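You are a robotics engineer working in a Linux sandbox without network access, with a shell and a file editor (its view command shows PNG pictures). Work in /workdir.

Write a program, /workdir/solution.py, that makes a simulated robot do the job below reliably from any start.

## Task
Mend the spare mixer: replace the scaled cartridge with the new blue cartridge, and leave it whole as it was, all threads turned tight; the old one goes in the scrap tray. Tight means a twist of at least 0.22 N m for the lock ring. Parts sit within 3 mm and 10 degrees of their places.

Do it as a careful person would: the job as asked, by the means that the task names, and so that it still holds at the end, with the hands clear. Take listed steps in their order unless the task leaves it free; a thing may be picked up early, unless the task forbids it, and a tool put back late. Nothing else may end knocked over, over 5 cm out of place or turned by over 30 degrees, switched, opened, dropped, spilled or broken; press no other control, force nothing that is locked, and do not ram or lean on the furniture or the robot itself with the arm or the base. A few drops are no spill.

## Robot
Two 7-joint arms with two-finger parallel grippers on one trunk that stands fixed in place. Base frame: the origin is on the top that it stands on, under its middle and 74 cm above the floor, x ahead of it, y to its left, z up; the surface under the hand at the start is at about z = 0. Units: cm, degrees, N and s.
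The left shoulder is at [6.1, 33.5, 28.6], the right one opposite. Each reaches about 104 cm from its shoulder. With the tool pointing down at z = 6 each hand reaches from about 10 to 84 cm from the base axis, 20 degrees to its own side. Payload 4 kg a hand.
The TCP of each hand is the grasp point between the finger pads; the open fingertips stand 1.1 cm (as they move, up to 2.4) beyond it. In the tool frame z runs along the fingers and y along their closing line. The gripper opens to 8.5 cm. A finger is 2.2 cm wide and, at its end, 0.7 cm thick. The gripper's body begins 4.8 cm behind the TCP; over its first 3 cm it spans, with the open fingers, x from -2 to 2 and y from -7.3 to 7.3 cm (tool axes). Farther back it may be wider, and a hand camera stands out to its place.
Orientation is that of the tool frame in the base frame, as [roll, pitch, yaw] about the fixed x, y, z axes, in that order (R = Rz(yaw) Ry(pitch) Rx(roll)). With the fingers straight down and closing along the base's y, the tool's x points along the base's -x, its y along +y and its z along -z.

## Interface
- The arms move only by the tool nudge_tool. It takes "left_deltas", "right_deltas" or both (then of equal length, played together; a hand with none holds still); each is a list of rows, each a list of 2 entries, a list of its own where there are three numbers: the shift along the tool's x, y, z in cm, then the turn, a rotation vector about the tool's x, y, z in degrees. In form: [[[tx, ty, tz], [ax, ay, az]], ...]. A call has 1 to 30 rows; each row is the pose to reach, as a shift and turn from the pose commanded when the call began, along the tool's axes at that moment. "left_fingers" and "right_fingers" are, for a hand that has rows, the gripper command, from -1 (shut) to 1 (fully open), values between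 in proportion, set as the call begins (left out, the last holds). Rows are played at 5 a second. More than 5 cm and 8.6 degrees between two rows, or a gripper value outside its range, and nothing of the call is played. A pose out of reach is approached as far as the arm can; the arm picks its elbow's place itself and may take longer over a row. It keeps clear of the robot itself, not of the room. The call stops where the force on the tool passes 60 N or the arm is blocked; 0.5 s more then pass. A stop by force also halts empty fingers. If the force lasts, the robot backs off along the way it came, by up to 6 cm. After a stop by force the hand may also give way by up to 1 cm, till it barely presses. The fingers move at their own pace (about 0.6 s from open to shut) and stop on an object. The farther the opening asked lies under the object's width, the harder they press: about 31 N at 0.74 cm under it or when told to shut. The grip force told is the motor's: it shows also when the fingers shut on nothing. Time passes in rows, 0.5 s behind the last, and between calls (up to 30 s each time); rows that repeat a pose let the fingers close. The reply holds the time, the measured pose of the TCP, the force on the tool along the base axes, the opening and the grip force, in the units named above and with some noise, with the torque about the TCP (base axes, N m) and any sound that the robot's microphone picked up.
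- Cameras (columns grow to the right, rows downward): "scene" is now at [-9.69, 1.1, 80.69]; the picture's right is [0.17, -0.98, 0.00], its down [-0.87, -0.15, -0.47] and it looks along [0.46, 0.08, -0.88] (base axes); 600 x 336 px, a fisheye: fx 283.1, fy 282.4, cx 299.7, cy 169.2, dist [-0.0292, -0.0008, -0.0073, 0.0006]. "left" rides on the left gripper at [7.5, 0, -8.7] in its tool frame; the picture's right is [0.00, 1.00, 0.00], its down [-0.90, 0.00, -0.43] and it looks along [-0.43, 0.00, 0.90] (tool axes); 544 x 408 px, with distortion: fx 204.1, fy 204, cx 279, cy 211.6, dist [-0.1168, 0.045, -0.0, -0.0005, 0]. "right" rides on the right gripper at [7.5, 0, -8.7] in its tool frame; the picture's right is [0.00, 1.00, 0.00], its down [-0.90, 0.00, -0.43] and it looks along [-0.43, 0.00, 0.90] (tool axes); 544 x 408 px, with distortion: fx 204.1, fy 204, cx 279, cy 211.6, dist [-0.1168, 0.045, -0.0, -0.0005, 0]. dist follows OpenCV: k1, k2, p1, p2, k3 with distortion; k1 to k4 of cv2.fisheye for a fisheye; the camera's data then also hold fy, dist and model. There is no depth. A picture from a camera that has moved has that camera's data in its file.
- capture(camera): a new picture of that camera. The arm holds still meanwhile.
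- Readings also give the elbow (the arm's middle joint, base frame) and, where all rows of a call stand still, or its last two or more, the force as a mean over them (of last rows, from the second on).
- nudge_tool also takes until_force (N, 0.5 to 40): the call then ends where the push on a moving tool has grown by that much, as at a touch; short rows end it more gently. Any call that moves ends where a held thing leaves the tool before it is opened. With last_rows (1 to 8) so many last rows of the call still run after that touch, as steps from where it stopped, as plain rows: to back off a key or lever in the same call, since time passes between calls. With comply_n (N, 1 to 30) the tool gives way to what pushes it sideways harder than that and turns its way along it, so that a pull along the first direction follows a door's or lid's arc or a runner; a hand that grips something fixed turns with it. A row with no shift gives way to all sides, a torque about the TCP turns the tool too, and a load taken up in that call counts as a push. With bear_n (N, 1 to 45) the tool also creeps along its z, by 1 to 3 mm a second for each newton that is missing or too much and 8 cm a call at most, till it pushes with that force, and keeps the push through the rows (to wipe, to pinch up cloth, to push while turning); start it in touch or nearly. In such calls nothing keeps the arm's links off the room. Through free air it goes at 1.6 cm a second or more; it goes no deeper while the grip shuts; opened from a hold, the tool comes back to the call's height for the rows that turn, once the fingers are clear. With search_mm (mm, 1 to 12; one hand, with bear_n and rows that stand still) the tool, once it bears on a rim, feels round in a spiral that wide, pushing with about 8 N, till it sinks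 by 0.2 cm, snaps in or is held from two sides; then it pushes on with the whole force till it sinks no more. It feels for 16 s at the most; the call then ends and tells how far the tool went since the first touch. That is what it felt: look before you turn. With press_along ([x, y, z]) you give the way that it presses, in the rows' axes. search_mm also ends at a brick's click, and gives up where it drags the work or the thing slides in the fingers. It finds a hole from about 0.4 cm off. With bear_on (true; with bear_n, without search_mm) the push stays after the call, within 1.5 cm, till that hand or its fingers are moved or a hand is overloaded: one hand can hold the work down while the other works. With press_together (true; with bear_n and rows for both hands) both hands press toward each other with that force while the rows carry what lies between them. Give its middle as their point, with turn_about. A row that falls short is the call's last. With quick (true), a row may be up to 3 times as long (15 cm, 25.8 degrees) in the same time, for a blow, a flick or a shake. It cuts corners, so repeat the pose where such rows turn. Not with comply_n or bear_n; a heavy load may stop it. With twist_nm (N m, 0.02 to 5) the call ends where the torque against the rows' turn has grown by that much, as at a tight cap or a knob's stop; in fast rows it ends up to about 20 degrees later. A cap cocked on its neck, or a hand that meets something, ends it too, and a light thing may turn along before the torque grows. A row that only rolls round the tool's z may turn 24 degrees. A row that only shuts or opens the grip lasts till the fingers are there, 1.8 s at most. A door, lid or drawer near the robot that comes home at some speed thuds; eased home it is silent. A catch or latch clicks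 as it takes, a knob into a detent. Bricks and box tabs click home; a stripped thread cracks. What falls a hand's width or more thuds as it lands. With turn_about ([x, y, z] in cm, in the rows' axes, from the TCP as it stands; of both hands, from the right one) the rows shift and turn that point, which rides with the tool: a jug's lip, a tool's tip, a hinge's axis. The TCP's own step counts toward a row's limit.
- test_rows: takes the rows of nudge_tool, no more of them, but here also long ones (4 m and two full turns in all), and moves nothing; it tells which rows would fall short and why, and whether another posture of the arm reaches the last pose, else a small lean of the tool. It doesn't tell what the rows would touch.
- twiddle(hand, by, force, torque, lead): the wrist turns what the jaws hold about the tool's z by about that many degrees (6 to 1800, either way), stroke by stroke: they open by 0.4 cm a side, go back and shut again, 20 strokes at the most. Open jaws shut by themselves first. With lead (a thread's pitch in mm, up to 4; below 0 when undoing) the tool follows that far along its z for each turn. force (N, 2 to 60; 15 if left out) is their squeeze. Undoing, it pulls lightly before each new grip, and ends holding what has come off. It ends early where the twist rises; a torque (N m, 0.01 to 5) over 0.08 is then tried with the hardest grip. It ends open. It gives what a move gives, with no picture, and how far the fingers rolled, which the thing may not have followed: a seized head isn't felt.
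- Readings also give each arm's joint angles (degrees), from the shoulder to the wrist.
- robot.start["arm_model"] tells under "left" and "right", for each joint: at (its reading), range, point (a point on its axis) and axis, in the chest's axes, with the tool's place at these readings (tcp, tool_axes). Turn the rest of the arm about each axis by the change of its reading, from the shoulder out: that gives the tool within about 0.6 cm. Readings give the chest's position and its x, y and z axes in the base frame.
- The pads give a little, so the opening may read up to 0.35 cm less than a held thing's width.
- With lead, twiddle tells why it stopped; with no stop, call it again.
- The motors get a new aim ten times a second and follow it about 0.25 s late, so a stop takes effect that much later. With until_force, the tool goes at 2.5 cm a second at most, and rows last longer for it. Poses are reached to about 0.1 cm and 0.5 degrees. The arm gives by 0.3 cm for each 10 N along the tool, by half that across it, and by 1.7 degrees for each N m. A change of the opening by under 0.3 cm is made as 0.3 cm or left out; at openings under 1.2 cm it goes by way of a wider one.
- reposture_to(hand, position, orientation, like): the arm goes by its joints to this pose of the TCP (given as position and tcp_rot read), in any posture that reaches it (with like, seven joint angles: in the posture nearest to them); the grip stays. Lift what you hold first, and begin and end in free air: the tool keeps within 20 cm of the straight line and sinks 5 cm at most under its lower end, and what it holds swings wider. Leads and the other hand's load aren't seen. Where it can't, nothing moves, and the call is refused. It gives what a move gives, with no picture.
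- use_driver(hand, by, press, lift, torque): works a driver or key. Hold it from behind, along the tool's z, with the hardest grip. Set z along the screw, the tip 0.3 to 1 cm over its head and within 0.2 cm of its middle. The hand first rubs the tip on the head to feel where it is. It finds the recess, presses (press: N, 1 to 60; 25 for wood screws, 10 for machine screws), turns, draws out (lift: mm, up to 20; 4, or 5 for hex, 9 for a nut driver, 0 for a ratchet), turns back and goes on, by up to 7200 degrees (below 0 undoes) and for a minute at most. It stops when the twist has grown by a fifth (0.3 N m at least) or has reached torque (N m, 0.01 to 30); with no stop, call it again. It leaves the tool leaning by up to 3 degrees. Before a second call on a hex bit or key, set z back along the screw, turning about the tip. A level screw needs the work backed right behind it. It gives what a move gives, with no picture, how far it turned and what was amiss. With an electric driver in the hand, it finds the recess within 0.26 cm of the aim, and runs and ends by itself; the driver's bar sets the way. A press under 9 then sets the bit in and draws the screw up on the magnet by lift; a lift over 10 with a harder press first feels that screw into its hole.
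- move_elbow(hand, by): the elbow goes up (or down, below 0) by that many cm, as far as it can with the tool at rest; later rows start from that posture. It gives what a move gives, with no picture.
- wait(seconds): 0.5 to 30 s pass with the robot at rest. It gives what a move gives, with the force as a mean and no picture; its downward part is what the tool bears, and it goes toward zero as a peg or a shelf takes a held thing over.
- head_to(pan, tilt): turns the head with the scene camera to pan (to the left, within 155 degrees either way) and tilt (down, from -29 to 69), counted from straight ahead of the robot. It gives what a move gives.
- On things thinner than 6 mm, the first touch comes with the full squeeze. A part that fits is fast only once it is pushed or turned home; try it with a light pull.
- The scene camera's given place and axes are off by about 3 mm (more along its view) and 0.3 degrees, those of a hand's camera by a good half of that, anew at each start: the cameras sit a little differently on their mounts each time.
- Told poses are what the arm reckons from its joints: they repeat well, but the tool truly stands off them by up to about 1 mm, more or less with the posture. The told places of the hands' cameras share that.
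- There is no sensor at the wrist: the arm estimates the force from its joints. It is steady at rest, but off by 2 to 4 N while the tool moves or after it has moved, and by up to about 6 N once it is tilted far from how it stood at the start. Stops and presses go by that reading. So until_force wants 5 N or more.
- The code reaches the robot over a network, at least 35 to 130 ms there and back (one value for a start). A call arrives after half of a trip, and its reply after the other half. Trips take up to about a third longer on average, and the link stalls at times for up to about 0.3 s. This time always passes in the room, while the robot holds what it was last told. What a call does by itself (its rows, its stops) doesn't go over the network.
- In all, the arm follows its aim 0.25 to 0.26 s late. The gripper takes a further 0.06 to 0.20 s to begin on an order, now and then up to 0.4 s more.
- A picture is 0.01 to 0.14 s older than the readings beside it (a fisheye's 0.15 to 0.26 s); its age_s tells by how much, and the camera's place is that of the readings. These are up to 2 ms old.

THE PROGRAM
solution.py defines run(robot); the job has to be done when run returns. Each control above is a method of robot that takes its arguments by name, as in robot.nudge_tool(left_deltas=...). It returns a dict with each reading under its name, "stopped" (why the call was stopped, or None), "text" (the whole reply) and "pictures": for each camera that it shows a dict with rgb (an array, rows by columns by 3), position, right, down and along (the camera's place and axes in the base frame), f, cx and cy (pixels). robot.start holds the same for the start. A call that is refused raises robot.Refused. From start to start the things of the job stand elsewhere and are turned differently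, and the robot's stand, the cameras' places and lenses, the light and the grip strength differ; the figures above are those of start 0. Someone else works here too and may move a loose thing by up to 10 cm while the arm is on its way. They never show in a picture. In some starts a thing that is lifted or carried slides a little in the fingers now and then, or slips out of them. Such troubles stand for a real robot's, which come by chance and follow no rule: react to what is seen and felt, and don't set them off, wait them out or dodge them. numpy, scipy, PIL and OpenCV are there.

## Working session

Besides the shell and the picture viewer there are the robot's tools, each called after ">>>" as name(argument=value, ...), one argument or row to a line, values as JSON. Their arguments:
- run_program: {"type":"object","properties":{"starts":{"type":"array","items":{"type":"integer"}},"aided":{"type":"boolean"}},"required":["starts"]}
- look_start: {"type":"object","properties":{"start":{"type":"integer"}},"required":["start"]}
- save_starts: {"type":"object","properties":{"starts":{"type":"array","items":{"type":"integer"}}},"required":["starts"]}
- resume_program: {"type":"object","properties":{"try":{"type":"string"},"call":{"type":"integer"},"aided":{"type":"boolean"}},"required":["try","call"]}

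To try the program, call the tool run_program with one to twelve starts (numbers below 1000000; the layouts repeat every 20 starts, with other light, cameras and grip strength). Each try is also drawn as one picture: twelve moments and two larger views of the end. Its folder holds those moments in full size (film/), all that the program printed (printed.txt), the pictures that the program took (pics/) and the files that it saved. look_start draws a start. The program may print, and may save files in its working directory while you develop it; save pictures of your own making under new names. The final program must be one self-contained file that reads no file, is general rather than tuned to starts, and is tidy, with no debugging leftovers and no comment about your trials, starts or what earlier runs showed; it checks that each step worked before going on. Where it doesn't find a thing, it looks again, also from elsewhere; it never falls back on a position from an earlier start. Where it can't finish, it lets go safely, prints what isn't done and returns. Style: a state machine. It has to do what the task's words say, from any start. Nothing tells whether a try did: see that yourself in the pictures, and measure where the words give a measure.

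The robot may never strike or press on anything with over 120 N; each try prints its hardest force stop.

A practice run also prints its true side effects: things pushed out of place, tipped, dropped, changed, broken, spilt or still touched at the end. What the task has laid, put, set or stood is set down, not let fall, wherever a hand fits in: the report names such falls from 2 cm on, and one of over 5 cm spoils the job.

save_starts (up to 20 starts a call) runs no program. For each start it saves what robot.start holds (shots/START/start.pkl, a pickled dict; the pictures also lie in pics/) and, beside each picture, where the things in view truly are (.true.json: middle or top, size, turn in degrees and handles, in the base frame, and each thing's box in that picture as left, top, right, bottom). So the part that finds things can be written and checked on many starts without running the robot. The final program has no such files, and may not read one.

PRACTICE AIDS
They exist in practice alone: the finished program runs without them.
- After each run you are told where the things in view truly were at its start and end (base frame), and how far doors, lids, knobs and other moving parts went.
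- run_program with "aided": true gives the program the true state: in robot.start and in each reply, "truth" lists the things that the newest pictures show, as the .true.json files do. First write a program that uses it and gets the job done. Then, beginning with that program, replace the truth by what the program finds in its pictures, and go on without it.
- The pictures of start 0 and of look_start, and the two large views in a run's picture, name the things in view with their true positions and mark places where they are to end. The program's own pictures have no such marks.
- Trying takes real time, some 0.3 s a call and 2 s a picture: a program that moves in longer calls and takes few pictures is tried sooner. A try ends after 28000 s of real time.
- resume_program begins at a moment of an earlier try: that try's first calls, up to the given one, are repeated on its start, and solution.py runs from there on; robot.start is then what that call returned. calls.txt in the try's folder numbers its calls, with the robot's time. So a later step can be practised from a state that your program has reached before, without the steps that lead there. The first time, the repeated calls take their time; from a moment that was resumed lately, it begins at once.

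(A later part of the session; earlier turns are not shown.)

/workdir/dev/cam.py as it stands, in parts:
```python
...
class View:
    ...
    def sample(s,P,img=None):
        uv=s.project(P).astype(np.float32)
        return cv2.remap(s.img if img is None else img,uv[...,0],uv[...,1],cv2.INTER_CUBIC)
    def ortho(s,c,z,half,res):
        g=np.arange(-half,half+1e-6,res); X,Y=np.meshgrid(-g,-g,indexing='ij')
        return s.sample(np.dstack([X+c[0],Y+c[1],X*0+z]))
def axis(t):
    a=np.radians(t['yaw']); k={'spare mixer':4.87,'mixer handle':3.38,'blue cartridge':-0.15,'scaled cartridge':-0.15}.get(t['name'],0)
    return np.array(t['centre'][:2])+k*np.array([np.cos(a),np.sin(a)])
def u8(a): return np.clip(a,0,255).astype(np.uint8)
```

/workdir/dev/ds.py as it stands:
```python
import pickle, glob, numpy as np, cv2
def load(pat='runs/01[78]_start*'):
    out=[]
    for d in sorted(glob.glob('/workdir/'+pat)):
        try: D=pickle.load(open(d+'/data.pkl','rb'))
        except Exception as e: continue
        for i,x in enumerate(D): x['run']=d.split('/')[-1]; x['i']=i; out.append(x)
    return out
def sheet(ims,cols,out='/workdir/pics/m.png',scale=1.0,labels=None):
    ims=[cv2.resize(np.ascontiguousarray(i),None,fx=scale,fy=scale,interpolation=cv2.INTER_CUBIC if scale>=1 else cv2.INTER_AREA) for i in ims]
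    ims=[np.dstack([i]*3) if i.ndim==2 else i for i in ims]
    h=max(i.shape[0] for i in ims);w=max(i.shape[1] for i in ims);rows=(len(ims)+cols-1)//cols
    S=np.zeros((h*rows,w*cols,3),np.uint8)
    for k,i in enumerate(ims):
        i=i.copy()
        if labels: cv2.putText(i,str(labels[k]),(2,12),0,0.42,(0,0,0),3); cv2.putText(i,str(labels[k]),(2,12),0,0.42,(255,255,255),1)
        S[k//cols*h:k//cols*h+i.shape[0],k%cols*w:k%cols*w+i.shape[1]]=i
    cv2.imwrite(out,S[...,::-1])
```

>>> run_program(
  starts=[8,9,10,11,12,13,14,15,16,17,18,19],
  aided=true,
)

```text
start 8: the program ran to its end; ended at 470 s after 328 calls; force stops 0; side effects: none; picture: runs/019_start8/film.png
truly, at the start (base frame, cm): blue cartridge middle [27.1, 34.0, 4.4], turned 1.0 degrees; dome cover middle [30.1, 8.5, 15.3], turned -90.0 degrees; mixer handle middle [30.1, 11.9, 18.5], turned -90.0 degrees; mixer scrap top [34.6, -9.5, 1.4], turned -90.0 degrees; mixer leaflet middle [54.9, -13.5, 13.3], turned -90.0 degrees; scrap tray middle [34.6, -9.5, 2.3], turned -90.0 degrees; spare mixer middle [30.1, 13.4, 8.1], turned -90.0 degrees; mixer parts board middle [28.6, 11.0, 0.5], turned -90.0 degrees; square flask middle [49.6, 16.0, 83.0], turned -84.0 degrees
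truly, at the end (base frame, cm): dome cover middle [30.1, 8.5, 15.3], turned -90.0 degrees; mixer handle middle [30.1, 11.9, 18.5], turned -90.0 degrees; scaled cartridge middle [34.6, -9.8, 4.8], turned -90.0 degrees; mixer scrap top [34.6, -9.5, 1.4], turned -90.0 degrees; spare mixer middle [30.1, 13.3, 8.1], turned -90.0 degrees; mixer parts board middle [28.6, 11.0, 0.5], turned -90.0 degrees; scrap tray middle [34.6, -9.5, 2.3], turned -90.0 degrees; mixer leaflet middle [54.9, -13.5, 13.3], turned -90.0 degrees
right elbow [2.0, -34.69, 70.4]
!! INHAND 145.2 lock ring [-0.04 -0.06  0.2 ] tilt 0 [30.1, 8.5, 15.4] tcp [30.1   8.54 16.92] op 6.44
    >> 223.8 left hand out of reach, approached as far as the arm can: row 1 (row 1: joint 4 at its end (1 is at the shoulder); short by 0.7 cm and 0.0 degrees)
    >> 224.8 left hand out of reach, approached as far as the arm can: row 1 (row 1: joint 4 at its end (1 is at the shoulder); short by 1.9 cm and 0.0 degrees)
!! INHAND 233.6 blue cartridge [-0.   -0.04  3.72] tilt 0 [27.1, 34.2, 4.4] tcp [26.87 34.06 12.13] op 0.0
!! STOP move 233.6 [26.87, 34.06, 12.13] stopped in row 4 (left hand): the held thing left the tool; the commanded pose is now the measured one
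LOST blue cartridge op 0.0 t 233.6 tcp [26.87, 34.06, 12.13] now [27.1, 34.2, 4.4] 2.0 0 [1.0, 7.8] mixer [30.1  8.5]
    >> 243.8 left hand out of reach, approached as far as the arm can: row 2 (row 2: joint 4 at its end (1 is at the shoulder); short by 3.8 cm and 0.0 degrees)
    >> 244.8 left hand out of reach, approached as far as the arm can: row 1 (row 1: joint 4 at its end (1 is at the shoulder); short by 3.7 cm and 0.0 degrees)
seat blue cartridge 19.31 11.8 1
!! INHAND 300.5 lock ring [0.21 0.12 0.05] tilt 0 [30.2, 8.6, 23.0] tcp [30.13  8.38 24.42] op 4.88
seat lock ring 16.8 14.5 0
!! INHAND 319.6 lock ring [-0.18  0.08 -0.03] tilt 0 [30.1, 8.5, 15.3] tcp [30.14  8.36 16.69] op 6.44
!! INHAND 337.6 lock ring [-0.21  0.14 -0.04] tilt 0 [30.1, 8.5, 15.2] tcp [30.04  8.32 16.53] op 6.44
tight 4 -105.0 [(0.48, 1, -107.0), (0.35, 1, -108.0), (0.55, 1, -108.0), (0.39, 1, -108.0), (0.24, 1, -108.0), (0.33, 1, -108.0)] -90.0
seat dome cover 16.49 13.9 1
pressed 19.2 19.08 snap
!! STOP move 437.9 [30.18, 8.42, 21.04] stopped in row 1 (left hand): the held thing left the tool; the commanded pose is now the measured one
seat mixer handle 19.72 17.1 0
!! INHAND 460.9 mixer handle [-0.12 -0.04  0.16] tilt 5 [30.1, 11.9, 18.5] tcp [30.06  8.43 19.73] op 5.52
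pressed 21.81 21.66 snap
END

start 9: the program ran to its end; ended at 488 s after 337 calls; force stops 0; side effects: none; picture: runs/019_start9/film.png
truly, at the start (base frame, cm): blue cartridge middle [26.0, 17.7, 4.4], turned 86.0 degrees; dome cover middle [30.1, -6.5, 15.3], turned -90.0 degrees; mixer handle middle [30.1, -3.1, 18.5], turned -90.0 degrees; mixer scrap top [34.6, -24.5, 1.4], turned -90.0 degrees; spare mixer middle [30.1, -1.6, 8.1], turned -90.0 degrees; mixer parts board middle [28.6, -4.0, 0.5], turned -90.0 degrees; scrap tray middle [34.6, -24.5, 2.3], turned -90.0 degrees; mixer leaflet middle [55.0, -25.1, 13.3], turned -87.0 degrees; tidy parts board middle [54.1, -19.0, 78.7], turned -90.0 degrees
truly, at the end (base frame, cm): dome cover middle [30.0, -6.6, 15.3], turned -90.0 degrees; mixer handle middle [29.9, -3.2, 18.5], turned -90.0 degrees; scaled cartridge middle [34.6, -24.6, 4.8], turned -90.0 degrees; mixer scrap top [34.6, -24.5, 1.4], turned -90.0 degrees; spare mixer middle [30.0, -1.7, 8.1], turned -91.0 degrees; mixer parts board middle [28.6, -4.0, 0.5], turned -90.0 degrees; scrap tray middle [34.6, -24.5, 2.3], turned -90.0 degrees; mixer leaflet middle [55.0, -25.1, 13.3], turned -87.0 degrees
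right elbow [2.6, -41.71, 69.61]
!! INHAND 150.9 lock ring [ 0.01 -0.03  0.43] tilt 0 [30.1, -6.5, 15.4] tcp [30.1  -6.61 17.14] op 6.4
!! INHAND 245.0 blue cartridge [ 0.07  0.03 16.15] tilt 0 [26.1, 17.6, 4.4] tcp [26.05 17.6  24.54] op 0.0
!! STOP move 245.0 [26.05, 17.6, 24.54] stopped in row 9 (left hand): the held thing left the tool; the commanded pose is now the measured one
    >> 245.0 heard: thud
!! INHAND 249.2 blue cartridge [-24.23   4.23  -0.1 ] tilt 0 [26.1, 17.6, 4.4] tcp [29.89 -6.56 24.45] op 0.0
LOST blue cartridge op 0.0 t 249.2 tcp [29.89, -6.56, 24.45] now [26.1, 17.6, 4.4] 38.0 0 [1.0, 7.8] mixer [30.1 -6.5]
seat blue cartridge 19.16 11.8 0
!! INHAND 322.8 lock ring [0.11 0.18 0.01] tilt 0 [30.0, -6.3, 18.6] tcp [29.91 -6.5  20.03] op 4.89
seat lock ring 16.85 14.5 0
!! INHAND 355.0 lock ring [-0.25  0.15 -0.04] tilt 0 [30.0, -6.5, 15.2] tcp [29.93 -6.69 16.51] op 6.4
tight 4 -97.0 [(0.04, 0, -101.0), (0.19, 1, -104.0), (0.06, 1, -107.0), (0.36, 1, -110.0), (0.52, 1, -112.0), (0.21, 1, -113.0)] -91.0
seat dome cover 16.49 13.9 0
pressed 19.17 19.06 snap
!! STOP move 455.9 [29.94, -6.66, 20.68] stopped in row 1 (left hand): the held thing left the tool; the commanded pose is now the measured one
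seat mixer handle 19.7 17.1 1
pressed 21.76 21.62 snap
END

start 10: the program ran to its end; ended at 438 s after 310 calls; force stops 1, the hardest at 78 N; side effects: none; picture: runs/019_start10/film.png
truly, at the start (base frame, cm): blue cartridge middle [30.0, 28.0, 4.4], turned -21.0 degrees; dome cover middle [30.1, 3.5, 15.3], turned -90.0 degrees; mixer handle middle [30.1, 6.9, 18.5], turned -90.0 degrees; mixer scrap top [34.6, -14.5, 1.4], turned -90.0 degrees; mixer leaflet middle [56.1, -14.1, 13.3], turned -96.0 degrees; scrap tray middle [34.6, -14.5, 2.3], turned -90.0 degrees; spare mixer middle [30.1, 8.4, 8.1], turned -90.0 degrees; mixer parts board middle [28.6, 6.0, 0.5], turned -90.0 degrees
truly, at the end (base frame, cm): blue cartridge middle [30.1, 3.3, 15.2], turned -90.0 degrees; dome cover middle [30.1, 3.5, 15.3], turned -90.0 degrees; mixer handle middle [33.0, 10.9, 6.5], turned 95.0 degrees; scaled cartridge middle [34.6, -14.7, 4.8], turned -90.0 degrees; mixer scrap top [34.6, -14.5, 1.4], turned -90.0 degrees; spare mixer middle [30.1, 8.3, 8.1], turned -90.0 degrees; mixer parts board middle [28.6, 6.0, 0.5], turned -90.0 degrees; scrap tray middle [34.6, -14.5, 2.3], turned -90.0 degrees; mixer leaflet middle [56.1, -14.1, 13.3], turned -96.0 degrees
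right elbow [2.4, -32.61, 70.51]
!! INHAND 31.6 mixer handle [ 0.02 -0.01  0.26] tilt 4 [19.1, 4.9, 4.2] tcp [19.09  1.44  5.55] op 3.4
!! MOVED 58.0 mixer handle [19.1, 5.0, 2.4] -90.0 -> [19.2, 5.2, 1.9] -89.0 19 tcp [30.11  3.59 16.29]
!! INHAND 148.5 lock ring [-0.01  0.01  0.21] tilt 0 [30.1, 3.5, 15.4] tcp [30.11  3.46 16.92] op 6.41
    >> 226.1 left hand out of reach, approached as far as the arm can: row 1 (row 1: joint 4 at its end (1 is at the shoulder); short by 0.4 cm and 1.0 degrees)
seat blue cartridge 19.15 11.8 0
seat lock ring 16.85 14.5 0
tight 4 -98.0 [(0.72, 2, -100.0), (0.73, 2, -103.0), (0.63, 2, -105.0), (0.53, 2, -105.0), (0.37, 1, -105.0), (0.41, 2, -105.0)] -90.0
seat dome cover 16.5 13.9 0
pressed 19.18 19.03 snap
!! STOP move 406.2 [30.08, 3.35, 20.94] stopped in row 1 (left hand): the held thing left the tool; the commanded pose is now the measured one
!! STOP move 415.2 [19.26, 1.93, 3.0] stopped in row 2 (left hand): the force on the tool passed its limit at 78 N (the readings are from after the stop); the commanded pose is now the measured one
seat mixer handle 20.65 16.4 17
!! INHAND 429.2 mixer handle [-4.12 -2.68 12.78] tilt 0 [33.0, 10.9, 6.5] tcp [30.2   3.35 20.65] op 5.47
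pressed 21.31 20.98 None
END

start 11: the program ran to its end; ended at 438 s after 312 calls; force stops 0; side effects: none; picture: runs/019_start11/film.png
truly, at the start (base frame, cm): blue cartridge middle [33.0, 21.6, 4.4], turned 98.0 degrees; dome cover middle [35.1, -1.5, 15.3], turned -90.0 degrees; mixer handle middle [35.1, 1.9, 18.5], turned -90.0 degrees; mixer scrap top [39.6, -19.5, 1.4], turned -90.0 degrees; spare mixer middle [35.1, 3.4, 8.1], turned -90.0 degrees; scrap tray middle [39.6, -19.5, 2.3], turned -90.0 degrees; mixer parts board middle [33.6, 1.0, 0.5], turned -90.0 degrees; mixer leaflet middle [61.1, -23.2, 13.3], turned -95.0 degrees
truly, at the end (base frame, cm): dome cover middle [35.1, -1.6, 15.3], turned -95.0 degrees; mixer handle middle [35.1, 1.8, 18.5], turned -90.0 degrees; scaled cartridge middle [39.6, -19.8, 4.8], turned -90.0 degrees; mixer scrap top [39.6, -19.6, 1.4], turned -90.0 degrees; spare mixer middle [35.1, 3.2, 8.1], turned -90.0 degrees; mixer parts board middle [33.6, 0.9, 0.5], turned -90.0 degrees; scrap tray middle [39.6, -19.6, 2.3], turned -90.0 degrees; mixer leaflet middle [61.1, -23.2, 13.3], turned -95.0 degrees
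right elbow [3.61, -32.61, 70.59]
!! INHAND 147.1 lock ring [-0.07 -0.05  0.21] tilt 0 [35.1, -1.5, 15.4] tcp [35.1  -1.47 16.93] op 6.43
!! INHAND 231.9 blue cartridge [ 0.   -0.03  0.48] tilt 0 [33.0, 21.5, 20.0] tcp [33.   21.4  24.47] op 0.88
seat blue cartridge 19.61 11.8 0
seat lock ring 16.82 14.5 0
tight 4 -100.0 [(0.31, 2, -100.0), (0.51, 2, -103.0), (0.52, 2, -104.0), (0.28, 2, -104.0), (0.33, 2, -104.0), (0.22, 1, -104.0)] -90.0
seat dome cover 16.42 13.9 0
pressed 19.2 19.06 snap
!! STOP move 407.4 [35.06, -1.68, 20.75] stopped in row 1 (left hand): the held thing left the tool; the commanded pose is now the measured one
seat mixer handle 19.72 17.1 0
pressed 21.79 21.66 snap
END

start 12: the program ran to its end; ended at 184 s after 142 calls; force stops 0; side effects: mixer body was pushed out of place; picture: runs/019_start12/film.png
truly, at the start (base frame, cm): blue cartridge middle [33.8, 22.9, 4.4], turned -60.0 degrees; dome cover middle [35.1, -6.5, 15.3], turned -90.0 degrees; mixer handle middle [35.1, -3.1, 18.5], turned -90.0 degrees; mixer scrap top [39.6, -24.5, 1.4], turned -90.0 degrees; mixer leaflet middle [58.5, -31.6, 13.3], turned -91.0 degrees; scrap tray middle [39.6, -24.5, 2.3], turned -90.0 degrees; spare mixer middle [35.1, -1.6, 8.1], turned -90.0 degrees; mixer parts board middle [33.6, -4.0, 0.5], turned -90.0 degrees; tidy parts board middle [59.1, -19.0, 78.7], turned -90.0 degrees; tidy tray middle [56.6, -19.0, 78.2], turned -90.0 degrees; square flask middle [54.6, 1.0, 83.0], turned -84.0 degrees
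truly, at the end (base frame, cm): lock ring middle [35.8, -14.4, 17.1], turned -96.0 degrees; dome cover middle [24.8, -16.7, 2.5], turned -90.0 degrees; mixer handle middle [24.5, -4.9, 1.9], turned -88.0 degrees; scaled cartridge middle [35.9, -14.5, 16.9], turned -89.0 degrees; mixer scrap top [40.0, -25.8, 1.4], turned -91.0 degrees; spare mixer middle [35.8, -10.8, 9.1], turned -89.0 degrees; mixer parts board middle [33.7, -4.1, 0.5], turned -90.0 degrees; scrap tray middle [40.0, -25.8, 2.2], turned -91.0 degrees; mixer leaflet middle [58.5, -31.6, 13.3], turned -91.0 degrees
4.5, 16.2] mixer [35.1 -6.5]
!! INHAND 174.1 lock ring [ 0.01 -0.02  0.96] tilt 15 [35.0, -11.6, 18.2] tcp [ 34.96 -11.62  20.5 ] op 4.8
!! MOVED 174.1 scaled cartridge [35.0, -11.9, 15.2] -94.0 -> [35.0, -11.7, 18.0] -95.0 15 tcp [ 34.96 -11.62  20.5 ]
!! MOVED 174.1 spare mixer [35.2, -6.9, 8.1] -93.0 -> [35.2, -8.8, 9.9] -94.0 15 tcp [ 34.96 -11.62  20.5 ]
!! MOVED 174.1 scrap tray [39.6, -24.5, 2.3] -90.0 -> [39.6, -25.2, 2.3] -90.0 0 tcp [ 34.96 -11.62  20.5 ]
!! INHAND 175.1 lock ring [-1.65 -0.37  1.73] tilt 9 [34.8, -13.5, 17.0] tcp [ 35.1  -11.84  21.03] op 1.64
!! MOVED 175.1 scaled cartridge [35.0, -11.7, 18.0] -95.0 -> [34.8, -13.7, 16.9] -98.0 9 tcp [ 35.1  -11.84  21.03]
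!! MOVED 175.1 spare mixer [35.2, -8.8, 9.9] -94.0 -> [35.1, -9.9, 9.1] -94.0 9 tcp [ 35.1  -11.84  21.03]
!! STOP move 175.1 [35.1, -11.84, 21.03] stopped in row 2 (left hand): the held thing left the tool; the commanded pose is now the measured one
!! MOVED 178.5 lock ring [35.0, -13.5, 17.0] -101.0 -> [35.2, -13.7, 22.0] -95.0 14 tcp [ 35.08 -11.86  27.76]
!! MOVED 178.5 scaled cartridge [35.0, -13.6, 16.9] -95.0 -> [35.2, -13.8, 22.3] -90.0 13 tcp [ 35.08 -11.86  27.76]
!! MOVED 178.5 spare mixer [35.2, -9.9, 9.1] -94.0 -> [35.2, -10.7, 13.8] -89.0 14 tcp [ 35.08 -11.86  27.76]
!! MOVED 179.0 lock ring [35.2, -13.7, 22.0] -95.0 -> [35.8, -14.4, 17.1] -96.0 10 tcp [ 35.11 -11.84  28.14]
!! MOVED 179.0 mixer handle [24.2, -5.1, 2.5] -90.0 -> [24.5, -4.9, 1.9] -88.0 19 tcp [ 35.11 -11.84  28.14]
!! MOVED 179.0 scaled cartridge [35.2, -13.8, 22.3] -90.0 -> [35.9, -14.5, 16.9] -89.0 10 tcp [ 35.11 -11.84  28.14]
!! MOVED 179.0 spare mixer [35.2, -10.7, 13.8] -89.0 -> [35.8, -10.8, 9.1] -89.0 10 tcp [ 35.11 -11.84  28.14]
!! MOVED 179.0 scrap tray [39.6, -25.5, 2.3] -91.0 -> [40.0, -25.8, 2.2] -91.0 0 tcp [ 35.11 -11.84  28.14]
!! STOP move 179.0 [35.11, -11.84, 28.14] stopped in row 1 (left hand): the held thing left the tool; the commanded pose is now the measured one
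LOST lock ring op 1.64 t 175.1 tcp [35.1, -11.84, 21.03] now [35.8, -14.4, 17.1] -96.0 10 [15.8, 18.4] mixer [35.1 -6.5]
LOST lock ring op 1.64 t 175.1 tcp [35.1, -11.84, 21.03]
[('blue cartridge', [33.8, 22.8, 4.4], -60.0, 0), ('dome cover', [24.8, -16.7, 2.5], -90.0, 0), ('mixer handle', [24.5, -4.9, 1.9], -88.0, 19), ('scrap tray', [40.0, -25.8, 2.2], -91.0, 0), ('spare mixer', [35.8, -10.8, 9.1], -89.0, 10), ('scaled cartridge', [35.9, -14.5, 16.9], -89.0, 10), ('lock ring', [35.8, -14.4, 17.1], -96.0, 10)]

start 13: the program ran to its end; ended at 416 s after 299 calls; force stops 0; side effects: none; picture: runs/019_start13/film.png
truly, at the start (base frame, cm): blue cartridge middle [30.0, 28.3, 4.4], turned 145.0 degrees; dome cover middle [35.1, -1.5, 15.3], turned -90.0 degrees; mixer handle middle [35.1, 1.9, 18.5], turned -90.0 degrees; mixer scrap top [39.6, -19.5, 1.4], turned -90.0 degrees; spare mixer middle [35.1, 3.4, 8.1], turned -90.0 degrees; scrap tray middle [39.6, -19.5, 2.3], turned -90.0 degrees; mixer parts board middle [33.6, 1.0, 0.5], turned -90.0 degrees; mixer leaflet middle [59.5, -34.1, 13.3], turned -88.0 degrees; tidy tray middle [56.6, -14.0, 78.2], turned -90.0 degrees
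truly, at the end (base frame, cm): dome cover middle [35.1, -1.6, 15.3], turned -89.0 degrees; mixer handle middle [35.2, 1.8, 18.5], turned -92.0 degrees; scaled cartridge middle [39.7, -19.7, 4.8], turned -90.0 degrees; mixer scrap top [39.6, -19.5, 1.4], turned -90.0 degrees; spare mixer middle [35.1, 3.3, 8.1], turned -90.0 degrees; mixer parts board middle [33.6, 1.0, 0.5], turned -90.0 degrees; scrap tray middle [39.6, -19.5, 2.3], turned -90.0 degrees; mixer leaflet middle [59.5, -34.1, 13.3], turned -88.0 degrees
right elbow [3.49, -33.19, 70.6]
seat blue cartridge 19.23 11.8 0
seat lock ring 16.88 14.5 0
!! INHAND 298.0 lock ring [-0.12  0.18  0.04] tilt 0 [35.1, -1.5, 15.3] tcp [35.03 -1.61 16.77] op 6.38
tight 2 -107.0 [(-0.09, 0, -111.0), (-0.08, 0, -115.0), (-0.21, 0, -119.0), (-0.08, 0, -122.0), (-0.13, 0, -127.0), (-0.24, 0, -130.0)] -90.0
seat dome cover 16.46 13.9 0
pressed 19.14 19.07 snap
!! STOP move 384.9 [35.01, -1.56, 20.86] stopped in row 1 (left hand): the held thing left the tool; the commanded pose is now the measured one
seat mixer handle 19.79 17.1 0
!! INHAND 407.1 mixer handle [-0.11  0.05  0.24] tilt 6 [35.1, 1.9, 18.4] tcp [35.11 -1.58 19.79] op 5.47
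pressed 21.77 21.6 snap
END

start 14: the program ran to its end; ended at 227 s after 176 calls; force stops 0; side effects: mixer worn was dropped, not set down; picture: runs/019_start14/film.png
truly, at the start (base frame, cm): blue cartridge middle [31.4, 18.3, 4.4], turned 126.0 degrees; dome cover middle [30.1, -6.5, 15.3], turned -90.0 degrees; mixer handle middle [30.1, -3.1, 18.5], turned -90.0 degrees; mixer scrap top [34.6, -24.5, 1.4], turned -90.0 degrees; mixer leaflet middle [55.5, -35.7, 13.3], turned -96.0 degrees; spare mixer middle [30.1, -1.6, 8.1], turned -90.0 degrees; scrap tray middle [34.6, -24.5, 2.3], turned -90.0 degrees; mixer parts board middle [28.6, -4.0, 0.5], turned -90.0 degrees; tidy parts board middle [54.1, -19.0, 78.7], turned -90.0 degrees; tidy tray middle [51.6, -19.0, 78.2], turned -90.0 degrees
truly, at the end (base frame, cm): blue cartridge middle [31.4, 18.3, 4.4], turned 126.0 degrees; lock ring middle [20.0, -25.0, 1.9], turned 91.0 degrees; dome cover middle [19.6, -16.5, 2.5], turned -88.0 degrees; mixer handle middle [19.2, -5.1, 2.5], turned -90.0 degrees; scaled cartridge middle [37.5, -28.3, 4.1], turned -98.0 degrees; mixer scrap top [34.7, -24.5, 1.4], turned -90.0 degrees; scrap tray middle [34.7, -24.5, 2.3], turned -90.0 degrees; mixer leaflet middle [55.5, -35.7, 13.3], turned -96.0 degrees; spare mixer middle [30.1, -1.6, 8.1], turned -90.0 degrees; mixer parts board middle [28.6, -4.0, 0.5], turned -90.0 degrees
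right elbow [1.7, -47.12, 68.01]
!! INHAND 57.3 dome cover [0.06 0.01 0.45] tilt 1 [30.0, -6.5, 18.8] tcp [30.02 -6.39 20.25] op 5.53
!! INHAND 58.3 dome cover [-0.03 -0.4   5.6 ] tilt 5 [30.5, -6.5, 17.5] tcp [30.11 -6.41 24.55] op 4.6
!! MOVED 60.9 dome cover [30.5, -6.5, 17.5] -90.0 -> [30.1, -6.5, 15.4] -88.0 0 tcp [30.1  -6.42 24.53]
!! STOP move 61.4 [30.11, -6.4, 24.59] stopped in row 1 (left hand): the held thing left the tool; the commanded pose is now the measured one
LOST dome cover op 4.6 t 58.3 tcp [30.11, -6.41, 24.55] now [30.1, -6.5, 15.4] -88.0 0 [13.9, 16.8] mixer [30.1  -6.47]
!! INHAND 106.8 lock ring [-0.06  0.01 -0.21] tilt 0 [30.1, -6.5, 15.1] tcp [30.11 -6.47 16.35] op 6.4
!! INHAND 159.1 lock ring [-0.02  0.04  0.2 ] tilt 0 [30.1, -6.5, 15.4] tcp [30.09 -6.46 16.94] op 6.4
!! INHAND 203.8 scaled cartridge [0.01 0.03 1.22] tilt 0 [30.1, -6.7, 19.3] tcp [30.13 -6.53 24.51] op 0.93
!! INHAND 204.4 scaled cartridge [-1.06  0.18  4.08] tilt 0 [30.1, -6.7, 15.2] tcp [30.32 -7.63 24.48] op 0.0
!! STOP move 204.4 [30.32, -7.63, 24.48] stopped in row 1 (left hand): the held thing left the tool; the commanded pose is now the measured one
LOST scaled cartridge op 0.0 t 204.4 tcp [30.32, -7.63, 24.48] now [30.1, -6.7, 15.2] -90.0 0 [11.8, 18.6] mixer [30.1 -6.5]
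!! INHAND 218.4 scaled cartridge [ 3.59 -2.3  15.63] tilt 49 [36.9, -28.3, 4.8] tcp [ 34.57 -24.53  24.45] op 0.0
!! STOP move 218.4 [34.57, -24.53, 24.45] stopped in row 5 (left hand): the held thing left the tool; the commanded pose is now the measured one
    >> 218.4 heard: thud
!! MOVED 221.0 scaled cartridge [36.9, -28.3, 4.8] -78.0 -> [37.5, -28.3, 4.1] -98.0 68 tcp [ 34.57 -24.53  24.47]
!! STOP move 221.8 [34.59, -24.52, 27.13] stopped in row 1 (left hand): the held thing left the tool; the commanded pose is now the measured one
LOST scaled cartridge op 0.0 t 218.4 tcp [34.57, -24.53, 24.45] now [37.5, -28.3, 4.1] -98.0 68 [0.5, 7.7] mixer [30.1 -6.5]
LOST scaled cartridge op 0.0 t 218.4 tcp [34.57, -24.53, 24.45]
[('blue cartridge', [31.4, 18.3, 4.4], 126.0, 0), ('dome cover', [19.6, -16.5, 2.5], -88.0, 0), ('mixer handle', [19.2, -5.1, 2.5], -90.0, 0), ('spare mixer', [30.1, -1.6, 8.1], -90.0, 0), ('scrap tray', [34.7, -24.5, 2.3], -90.0, 0), ('scaled cartridge', [37.5, -28.3, 4.1], -98.0, 68), ('lock ring', [20.0, -25.0, 1.9], 91.0, 0)]

start 15: the program ran to its end; ended at 460 s after 316 calls; force stops 0; side effects: none; picture: runs/019_start15/film.png
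truly, at the start (base frame, cm): blue cartridge middle [35.5, 35.0, 4.4], turned 178.0 degrees; dome cover middle [35.1, 8.5, 15.3], turned -90.0 degrees; mixer handle middle [35.1, 11.9, 18.5], turned -90.0 degrees; mixer scrap top [39.6, -9.5, 1.4], turned -90.0 degrees; spare mixer middle [35.1, 13.4, 8.1], turned -90.0 degrees; scrap tray middle [39.6, -9.5, 2.3], turned -90.0 degrees; mixer parts board middle [33.6, 11.0, 0.5], turned -90.0 degrees; mixer leaflet middle [62.2, -22.9, 13.3], turned -93.0 degrees; tidy tray middle [56.6, -4.0, 78.2], turned -90.0 degrees; tidy parts board middle [59.1, -4.0, 78.7], turned -90.0 degrees
truly, at the end (base frame, cm): dome cover middle [35.1, 8.4, 15.3], turned -90.0 degrees; mixer handle middle [35.1, 11.8, 18.5], turned -90.0 degrees; scaled cartridge middle [39.7, -9.5, 4.8], turned -90.0 degrees; mixer scrap top [39.6, -9.5, 1.4], turned -90.0 degrees; spare mixer middle [35.1, 13.3, 8.1], turned -90.0 degrees; mixer parts board middle [33.6, 11.0, 0.5], turned -90.0 degrees; scrap tray middle [39.6, -9.5, 2.3], turned -90.0 degrees; mixer leaflet middle [62.2, -22.9, 13.3], turned -93.0 degrees
right elbow [2.08, -35.11, 70.4]
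!! INHAND 153.1 lock ring [0.02 0.1  0.23] tilt 0 [35.2, 8.5, 15.4] tcp [35.1   8.46 16.98] op 6.4
!! INHAND 171.3 lock ring [-0.   -0.21 -0.06] tilt 0 [25.2, -10.0, 1.9] tcp [ 25.1  -10.05   3.12] op 4.87
seat blue cartridge 19.19 11.8 0
seat lock ring 16.79 14.5 0
tight 4 -98.0 [(-0.1, 1, -101.0), (0.03, 1, -104.0), (0.45, 1, -107.0), (0.92, 1, -111.0), (0.73, 2, -112.0), (-0.07, 1, -112.0)] -90.0
seat dome cover 16.46 13.9 0
pressed 19.17 19.04 snap
!! STOP move 428.1 [35.07, 8.43, 20.72] stopped in row 1 (left hand): the held thing left the tool; the commanded pose is now the measured one
seat mixer handle 19.75 17.1 0
!! INHAND 450.1 mixer handle [-0.17 -0.02  0.14] tilt 4 [35.1, 11.9, 18.5] tcp [35.06  8.42 19.75] op 5.53
pressed 21.76 21.62 snap
END

start 16: the program ran to its end; ended at 449 s after 311 calls; force stops 0; side effects: none; picture: runs/019_start16/film.png
truly, at the start (base frame, cm): blue cartridge middle [35.3, 21.2, 4.4], turned -25.0 degrees; dome cover middle [35.1, -6.5, 15.3], turned -90.0 degrees; mixer handle middle [35.1, -3.1, 18.5], turned -90.0 degrees; mixer scrap top [39.6, -24.5, 1.4], turned -90.0 degrees; mixer leaflet middle [61.9, -24.2, 13.3], turned -90.0 degrees; scrap tray middle [39.6, -24.5, 2.3], turned -90.0 degrees; spare mixer middle [35.1, -1.6, 8.1], turned -90.0 degrees; mixer parts board middle [33.6, -4.0, 0.5], turned -90.0 degrees; tidy parts board middle [59.1, -19.0, 78.7], turned -90.0 degrees; tidy tray middle [56.6, -19.0, 78.2], turned -90.0 degrees
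truly, at the end (base frame, cm): dome cover middle [35.2, -6.5, 15.3], turned -90.0 degrees; mixer handle middle [35.1, -3.1, 18.5], turned -90.0 degrees; scaled cartridge middle [39.5, -24.6, 4.8], turned -90.0 degrees; mixer scrap top [39.6, -24.5, 1.4], turned -90.0 degrees; spare mixer middle [35.4, -1.6, 8.1], turned -93.0 degrees; mixer parts board middle [33.6, -4.0, 0.5], turned -90.0 degrees; scrap tray middle [39.6, -24.5, 2.3], turned -90.0 degrees; mixer leaflet middle [61.9, -24.2, 13.3], turned -90.0 degrees
right elbow [5.41, -33.2, 70.72]
seat blue cartridge 19.11 11.8 0
seat lock ring 16.73 14.5 0
!! INHAND 296.4 lock ring [-0.14  0.18  0.03] tilt 0 [35.1, -6.5, 15.3] tcp [35.01 -6.63 16.62] op 6.4
!! INHAND 335.7 lock ring [-0.18 -0.07 -0.05] tilt 0 [35.1, -6.6, 15.1] tcp [35.03 -6.53 16.35] op 6.4
tight 4 -100.0 [(0.23, 1, -102.0), (0.44, 1, -105.0), (0.43, 1, -108.0), (0.37, 1, -111.0), (0.49, 1, -114.0), (0.75, 1, -115.0)] -93.0
seat dome cover 16.42 13.9 0
pressed 19.16 19.0 snap
!! STOP move 418.4 [35.15, -6.49, 20.65] stopped in row 1 (left hand): the held thing left the tool; the commanded pose is now the measured one
seat mixer handle 19.72 17.1 0
pressed 21.75 21.62 snap
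END

start 17: the program ran to its end; ended at 440 s after 309 calls; force stops 0; side effects: none; picture: runs/019_start17/film.png
truly, at the start (base frame, cm): blue cartridge middle [28.3, 22.9, 4.4], turned -158.0 degrees; dome cover middle [30.1, -6.5, 15.3], turned -90.0 degrees; mixer handle middle [30.1, -3.1, 18.5], turned -90.0 degrees; mixer scrap top [34.6, -24.5, 1.4], turned -90.0 degrees; spare mixer middle [30.1, -1.6, 8.1], turned -90.0 degrees; mixer parts board middle [28.6, -4.0, 0.5], turned -90.0 degrees; tidy tray middle [51.6, -19.0, 78.2], turned -90.0 degrees; tidy parts board middle [54.1, -19.0, 78.7], turned -90.0 degrees; scrap tray middle [34.6, -24.5, 2.3], turned -90.0 degrees; mixer leaflet middle [55.1, -24.5, 13.3], turned -89.0 degrees; sponge cradle middle [48.1, -39.0, 79.1], turned -95.0 degrees
truly, at the end (base frame, cm): dome cover middle [30.0, -6.5, 15.3], turned -90.0 degrees; mixer handle middle [30.0, -3.1, 18.5], turned -91.0 degrees; scaled cartridge middle [34.6, -24.8, 4.8], turned -90.0 degrees; mixer scrap top [34.6, -24.5, 1.4], turned -90.0 degrees; spare mixer middle [30.1, -1.7, 8.1], turned -92.0 degrees; mixer parts board middle [28.6, -4.0, 0.5], turned -90.0 degrees; scrap tray middle [34.6, -24.5, 2.3], turned -90.0 degrees; mixer leaflet middle [55.1, -24.5, 13.3], turned -89.0 degrees
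right elbow [4.1, -36.3, 70.5]
!! INHAND 145.8 lock ring [ 0.03 -0.01  0.2 ] tilt 0 [30.1, -6.5, 15.4] tcp [30.07 -6.52 16.95] op 6.4
seat blue cartridge 19.12 11.8 1
seat lock ring 16.74 14.5 0
tight 4 -101.0 [(0.29, 1, -103.0), (-0.1, 1, -103.0), (0.44, 1, -105.0), (0.43, 1, -108.0), (0.59, 2, -111.0), (0.43, 1, -114.0)] -92.0
!! INHAND 372.9 lock ring [-0.14 -0.15  0.  ] tilt 0 [29.9, -6.5, 14.9] tcp [30.14 -6.46 16.23] op 6.44
seat dome cover 16.42 13.9 0
pressed 19.19 19.05 snap
!! STOP move 408.9 [29.91, -6.53, 20.6] stopped in row 1 (left hand): the held thing left the tool; the commanded pose is now the measured one
seat mixer handle 19.76 17.1 0
pressed 21.75 21.64 snap
END

start 18: the program ran to its end; ended at 391 s after 291 calls; force stops 0; side effects: none; picture: runs/019_start18/film.png
truly, at the start (base frame, cm): blue cartridge middle [25.2, 15.7, 4.4], turned -150.0 degrees; dome cover middle [30.1, -6.5, 15.3], turned -90.0 degrees; mixer handle middle [30.1, -3.1, 18.5], turned -90.0 degrees; mixer scrap top [34.6, -24.5, 1.4], turned -90.0 degrees; scrap tray middle [34.6, -24.5, 2.3], turned -90.0 degrees; mixer leaflet middle [55.3, -38.5, 13.3], turned -85.0 degrees; spare mixer middle [30.1, -1.6, 8.1], turned -90.0 degrees; mixer parts board middle [28.6, -4.0, 0.5], turned -90.0 degrees; tidy parts board middle [54.1, -19.0, 78.7], turned -90.0 degrees; tidy tray middle [51.6, -19.0, 78.2], turned -90.0 degrees
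truly, at the end (base frame, cm): dome cover middle [30.1, -6.5, 15.4], turned -90.0 degrees; mixer handle middle [30.1, -3.1, 18.5], turned -90.0 degrees; scaled cartridge middle [34.6, -24.7, 4.8], turned -90.0 degrees; mixer scrap top [34.6, -24.5, 1.4], turned -90.0 degrees; spare mixer middle [30.1, -1.7, 8.1], turned -90.0 degrees; mixer parts board middle [28.6, -4.0, 0.5], turned -90.0 degrees; scrap tray middle [34.6, -24.5, 2.3], turned -90.0 degrees; mixer leaflet middle [55.3, -38.5, 13.3], turned -85.0 degrees
right elbow [1.5, -47.6, 67.8]
!! INHAND 151.7 lock ring [-0.03  0.04  0.23] tilt 0 [30.1, -6.5, 15.4] tcp [30.06 -6.5  16.97] op 6.43
!! INHAND 166.3 lock ring [ 0.07 -0.24  0.08] tilt 0 [20.2, -25.0, 23.2] tcp [ 20.1  -24.99  24.58] op 4.9
seat blue cartridge 19.18 11.8 0
seat lock ring 16.81 14.5 0
tight 1 -63.0 [(-0.2, 0, -67.0), (-0.16, 0, -71.0), (-0.05, 0, -75.0), (-0.02, 0, -79.0), (-0.01, 0, -83.0), (-0.14, 0, -87.0)] -90.0
seat dome cover 16.38 13.9 0
pressed 19.2 19.15 snap
!! STOP move 359.4 [30.06, -6.57, 20.78] stopped in row 1 (left hand): the held thing left the tool; the commanded pose is now the measured one
seat mixer handle 19.77 17.1 0
!! INHAND 381.6 mixer handle [-0.24 -0.11  0.25] tilt 6 [30.2, -3.0, 18.4] tcp [30.05 -6.55 19.76] op 5.51
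pressed 21.78 21.64 snap
END

start 19: the program ran to its end; ended at 445 s after 314 calls; force stops 0; side effects: none; picture: runs/019_start19/film.png
truly, at the start (base frame, cm): blue cartridge middle [37.0, 25.5, 4.4], turned -17.0 degrees; dome cover middle [35.1, -1.5, 15.3], turned -90.0 degrees; mixer handle middle [35.1, 1.9, 18.5], turned -90.0 degrees; mixer scrap top [39.6, -19.5, 1.4], turned -90.0 degrees; spare mixer middle [35.1, 3.4, 8.1], turned -90.0 degrees; scrap tray middle [39.6, -19.5, 2.3], turned -90.0 degrees; tidy tray middle [56.6, -14.0, 78.2], turned -90.0 degrees; mixer parts board middle [33.6, 1.0, 0.5], turned -90.0 degrees; tidy parts board middle [59.1, -14.0, 78.7], turned -90.0 degrees; mixer leaflet middle [61.1, -27.1, 13.3], turned -90.0 degrees
truly, at the end (base frame, cm): dome cover middle [35.1, -1.6, 15.3], turned -90.0 degrees; mixer handle middle [35.1, 1.8, 18.5], turned -90.0 degrees; scaled cartridge middle [39.6, -19.8, 4.8], turned -90.0 degrees; mixer scrap top [39.6, -19.5, 1.4], turned -90.0 degrees; spare mixer middle [35.1, 3.3, 8.1], turned -90.0 degrees; mixer parts board middle [33.6, 1.0, 0.5], turned -90.0 degrees; scrap tray middle [39.6, -19.5, 2.3], turned -90.0 degrees; mixer leaflet middle [61.1, -27.1, 13.3], turned -90.0 degrees
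right elbow [3.39, -33.9, 70.6]
seat blue cartridge 19.16 11.8 0
seat lock ring 16.81 14.5 0
tight 4 -95.0 [(-0.01, 0, -95.0), (0.05, 1, -99.0), (-0.04, 0, -103.0), (0.26, 1, -105.0), (0.44, 1, -108.0), (0.5, 1, -110.0)] -90.0
seat dome cover 16.46 13.9 0
pressed 19.2 19.11 snap
!! STOP move 413.4 [35.09, -1.58, 20.68] stopped in row 1 (left hand): the held thing left the tool; the commanded pose is now the measured one
seat mixer handle 19.72 17.1 0
pressed 21.78 21.67 snap
END
```

```bash
cd /workdir/dev && sed -i "s/runs\/01\[78\]_start\*/runs\/019_start*/" ds.py && python3 -c "
from ds import *
from cam import *
D=load()
print(len(D))
import collections
print(collections.Counter(x['tag'] for x in D))
np.set_printoptions(precision=0,suppress=True,linewidth=200)
for r in sorted(set(x['run'] for x in D)):
  x=[x for x in D if x['run']==r and x['tag']=='mixer0'][0];v=View(x['pic']);c=axis(x['known']['spare mixer'])
  m=lambda o,z,h:np.median(v.ortho(c+o,z,h,0.2).reshape(-1,3),0)
  x3=[x for x in D if x['run']==r and x['tag']=='nadir mixer3'][0];v3=View(x3['pic']);a=np.linspace(0,6.28,30)[None]
  br=np.median(v3.sample(np.dstack([c[0]+1.8*np.cos(a),c[1]+1.8*np.sin(a),a*0+15.8]))[0],0)
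  print(r[9:],'wood',m([-10,0],1,3),m([9,-2],1,1.5),'block',m([-4.3,6],4,0.8),'table',m([-20,0],0,2),'tray',m([4.5,-18],1.4,2),'brass',br)
ims=[];lab=[]
for r in ('019_start9','019_start13','019_start16'):
 for tag,z in (('nadir mixer1',16),('nadir mixer2',16.7),('nadir mixer3',15.8),('nadir mixer4',15.2),('nadir mixer5',15.2),('nadir mixer6',15.2)):
  x=[x for x in D if x['run']==r and x['tag']==tag][0];v=View(x['pic']);c=axis(x['known']['spare mixer'])
  ims.append(u8(v.ortho(c,z,3.6,0.03)*1.3))
sheet(ims,6,scale=1)
"
```

```text
1053
Counter({'mixer3': 48, 'mixer1': 36, 'mixer2': 36, 'mixer4': 33, 'mixer5': 30, 'mixer6': 30, 'nadir mixer1': 24, 'nadir mixer2': 24, 'nadir mixer3': 24, 'far lock ring': 24, 'at lock ring': 24, 'grip lock ring': 24, 'far dome cover': 23, 'at dome cover': 23, 'grip dome cover': 23, 'lift dome cover': 23, 'far mixer handle': 22, 'at mixer handle': 22, 'grip mixer handle': 22, 'lift mixer handle': 22, 'nadir mixer4': 22, 'lift lock ring': 21, 'nadir mixer5': 20, 'nadir mixer6': 20, 'scene': 12, 'mixer0': 12, 'low mixer handle': 12, 'put mixer handle': 12, 'low dome cover': 12, 'put dome cover': 12, 'far scaled cartridge': 12, 'at scaled cartridge': 12, 'grip scaled cartridge': 12, 'lift scaled cartridge': 12, 'far blue cartridge': 12, 'near blue cartridge': 12, 'nadir blue cartridge': 12, 'at blue cartridge': 12, 'grip blue cartridge': 12, 'low lock ring': 11, 'put lock ring': 11, 'lift blue cartridge': 11, 'low scaled cartridge': 10, 'put scaled cartridge': 10, 'hover blue cartridge': 10, 'seated blue cartridge': 10, 'near lock ring': 10, 'nadir lock ring': 10, 'hover lock ring': 10, 'seated lock ring': 10, 'mixer7': 10, 'near dome cover': 10, 'nadir dome cover': 10, 'hover dome cover': 10, 'seated dome cover': 10, 'mixer8': 10, 'near mixer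 handle': 10, 'nadir mixer handle': 10, 'hover mixer handle': 10, 'seated mixer handle': 10, 'mixer9': 10, 'end': 10, 'lost lock ring': 6, 'lost': 4, 'lost scaled cartridge': 4, 'lost blue cartridge': 4, 'lost dome cover': 2})
10 wood [151. 113.  77.] [84. 60. 33.] block [99. 77. 59.] table [166. 163. 142.] tray [134.  47.  36.] brass [91. 66. 13.]
11 wood [110.  83.  58.] [68. 49. 29.] block [75. 61. 51.] table [114. 113. 104.] tray [109.  37.  31.] brass [77. 57. 12.]
12 wood [121.  91.  63.] [78. 56. 32.] block [77. 61. 48.] table [133. 131. 117.] tray [114.  39.  31.] brass [72. 52. 10.]
13 wood [118.  95.  68.] [80. 61. 36.] block [80. 68. 55.] table [123. 128. 119.] tray [116.  43.  36.] brass [73. 56. 13.]
14 wood [125.  99.  69.] [72. 55. 31.] block [78. 65. 52.] table [118. 121. 109.] tray [115.  40.  33.] brass [73. 57. 12.]
15 wood [121.  90.  61.] [72. 50. 28.] block [72. 55. 42.] table [145. 142. 128.] tray [112.  38.  30.] brass [80. 58. 12.]
16 wood [133. 100.  70.] [78. 56. 33.] block [89. 72. 57.] table [138. 136. 124.] tray [124.  43.  35.] brass [76. 56. 12.]
17 wood [121.  93.  65.] [75. 54. 32.] block [79. 63. 52.] table [109. 109.  99.] tray [110.  37.  30.] brass [78. 60. 13.]
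18 wood [139. 107.  72.] [88. 64. 35.] block [87. 69. 53.] table [143. 142. 123.] tray [127.  44.  35.] brass [70. 51.  9.]
19 wood [113.  95.  70.] [69. 56. 34.] block [77. 69. 59.] table [119. 130. 124.] tray [109.  41.  36.] brass [66. 54. 12.]
8 wood [127.  98.  71.] [70. 51. 30.] block [70. 56. 45.] table [143. 143. 134.] tray [108.  37.  31.] brass [82. 61. 15.]
9 wood [123.  93.  68.] [86. 61. 36.] block [78. 62. 51.] table [118. 117. 110.] tray [116.  39.  33.] brass [83. 60. 14.]
```

View /workdir/pics/m.png

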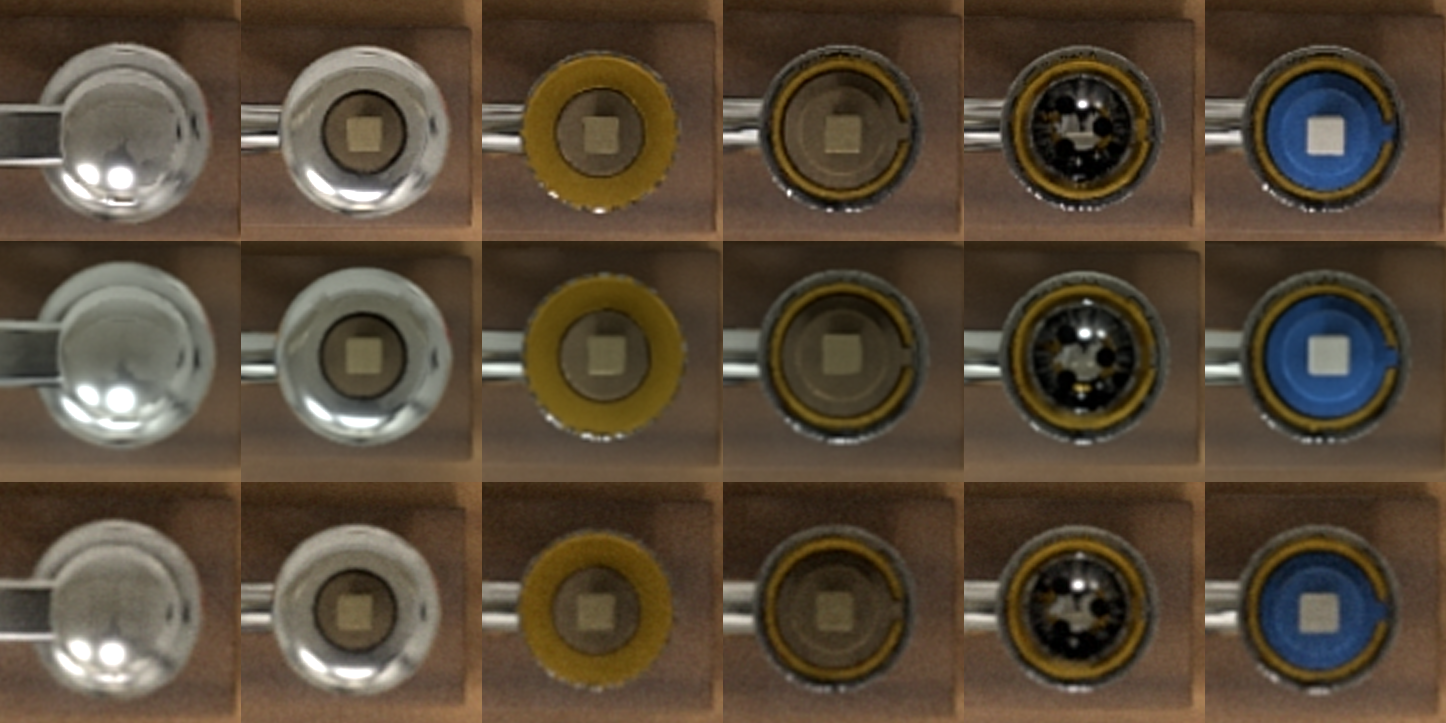

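```bash
cd /workdir/dev && python3 -c "
from ds import *
from cam import *
D=load()
ims=[];lab=[]
for r in ('019_start9','019_start10','019_start16'):
 for tag,n,z in (('nadir mixer handle','mixer handle',3.2),('nadir dome cover','dome cover',3.9),('nadir lock ring','lock ring',2.7),('nadir blue cartridge','blue cartridge',4.6)):
  x=[x for x in D if x['run']==r and x['tag']==tag][0];v=View(x['pic']);c=axis(x['known'][n])
  o=u8(v.ortho(c+([0,3] if 'hand' in n else 0),z,6.5 if 'hand' in n else 3.25,0.04 if 'hand' in n else 0.02)*1.2)
  ims.append(o)
sheet(ims,4,scale=1)
"
```

```text
(no output)
```

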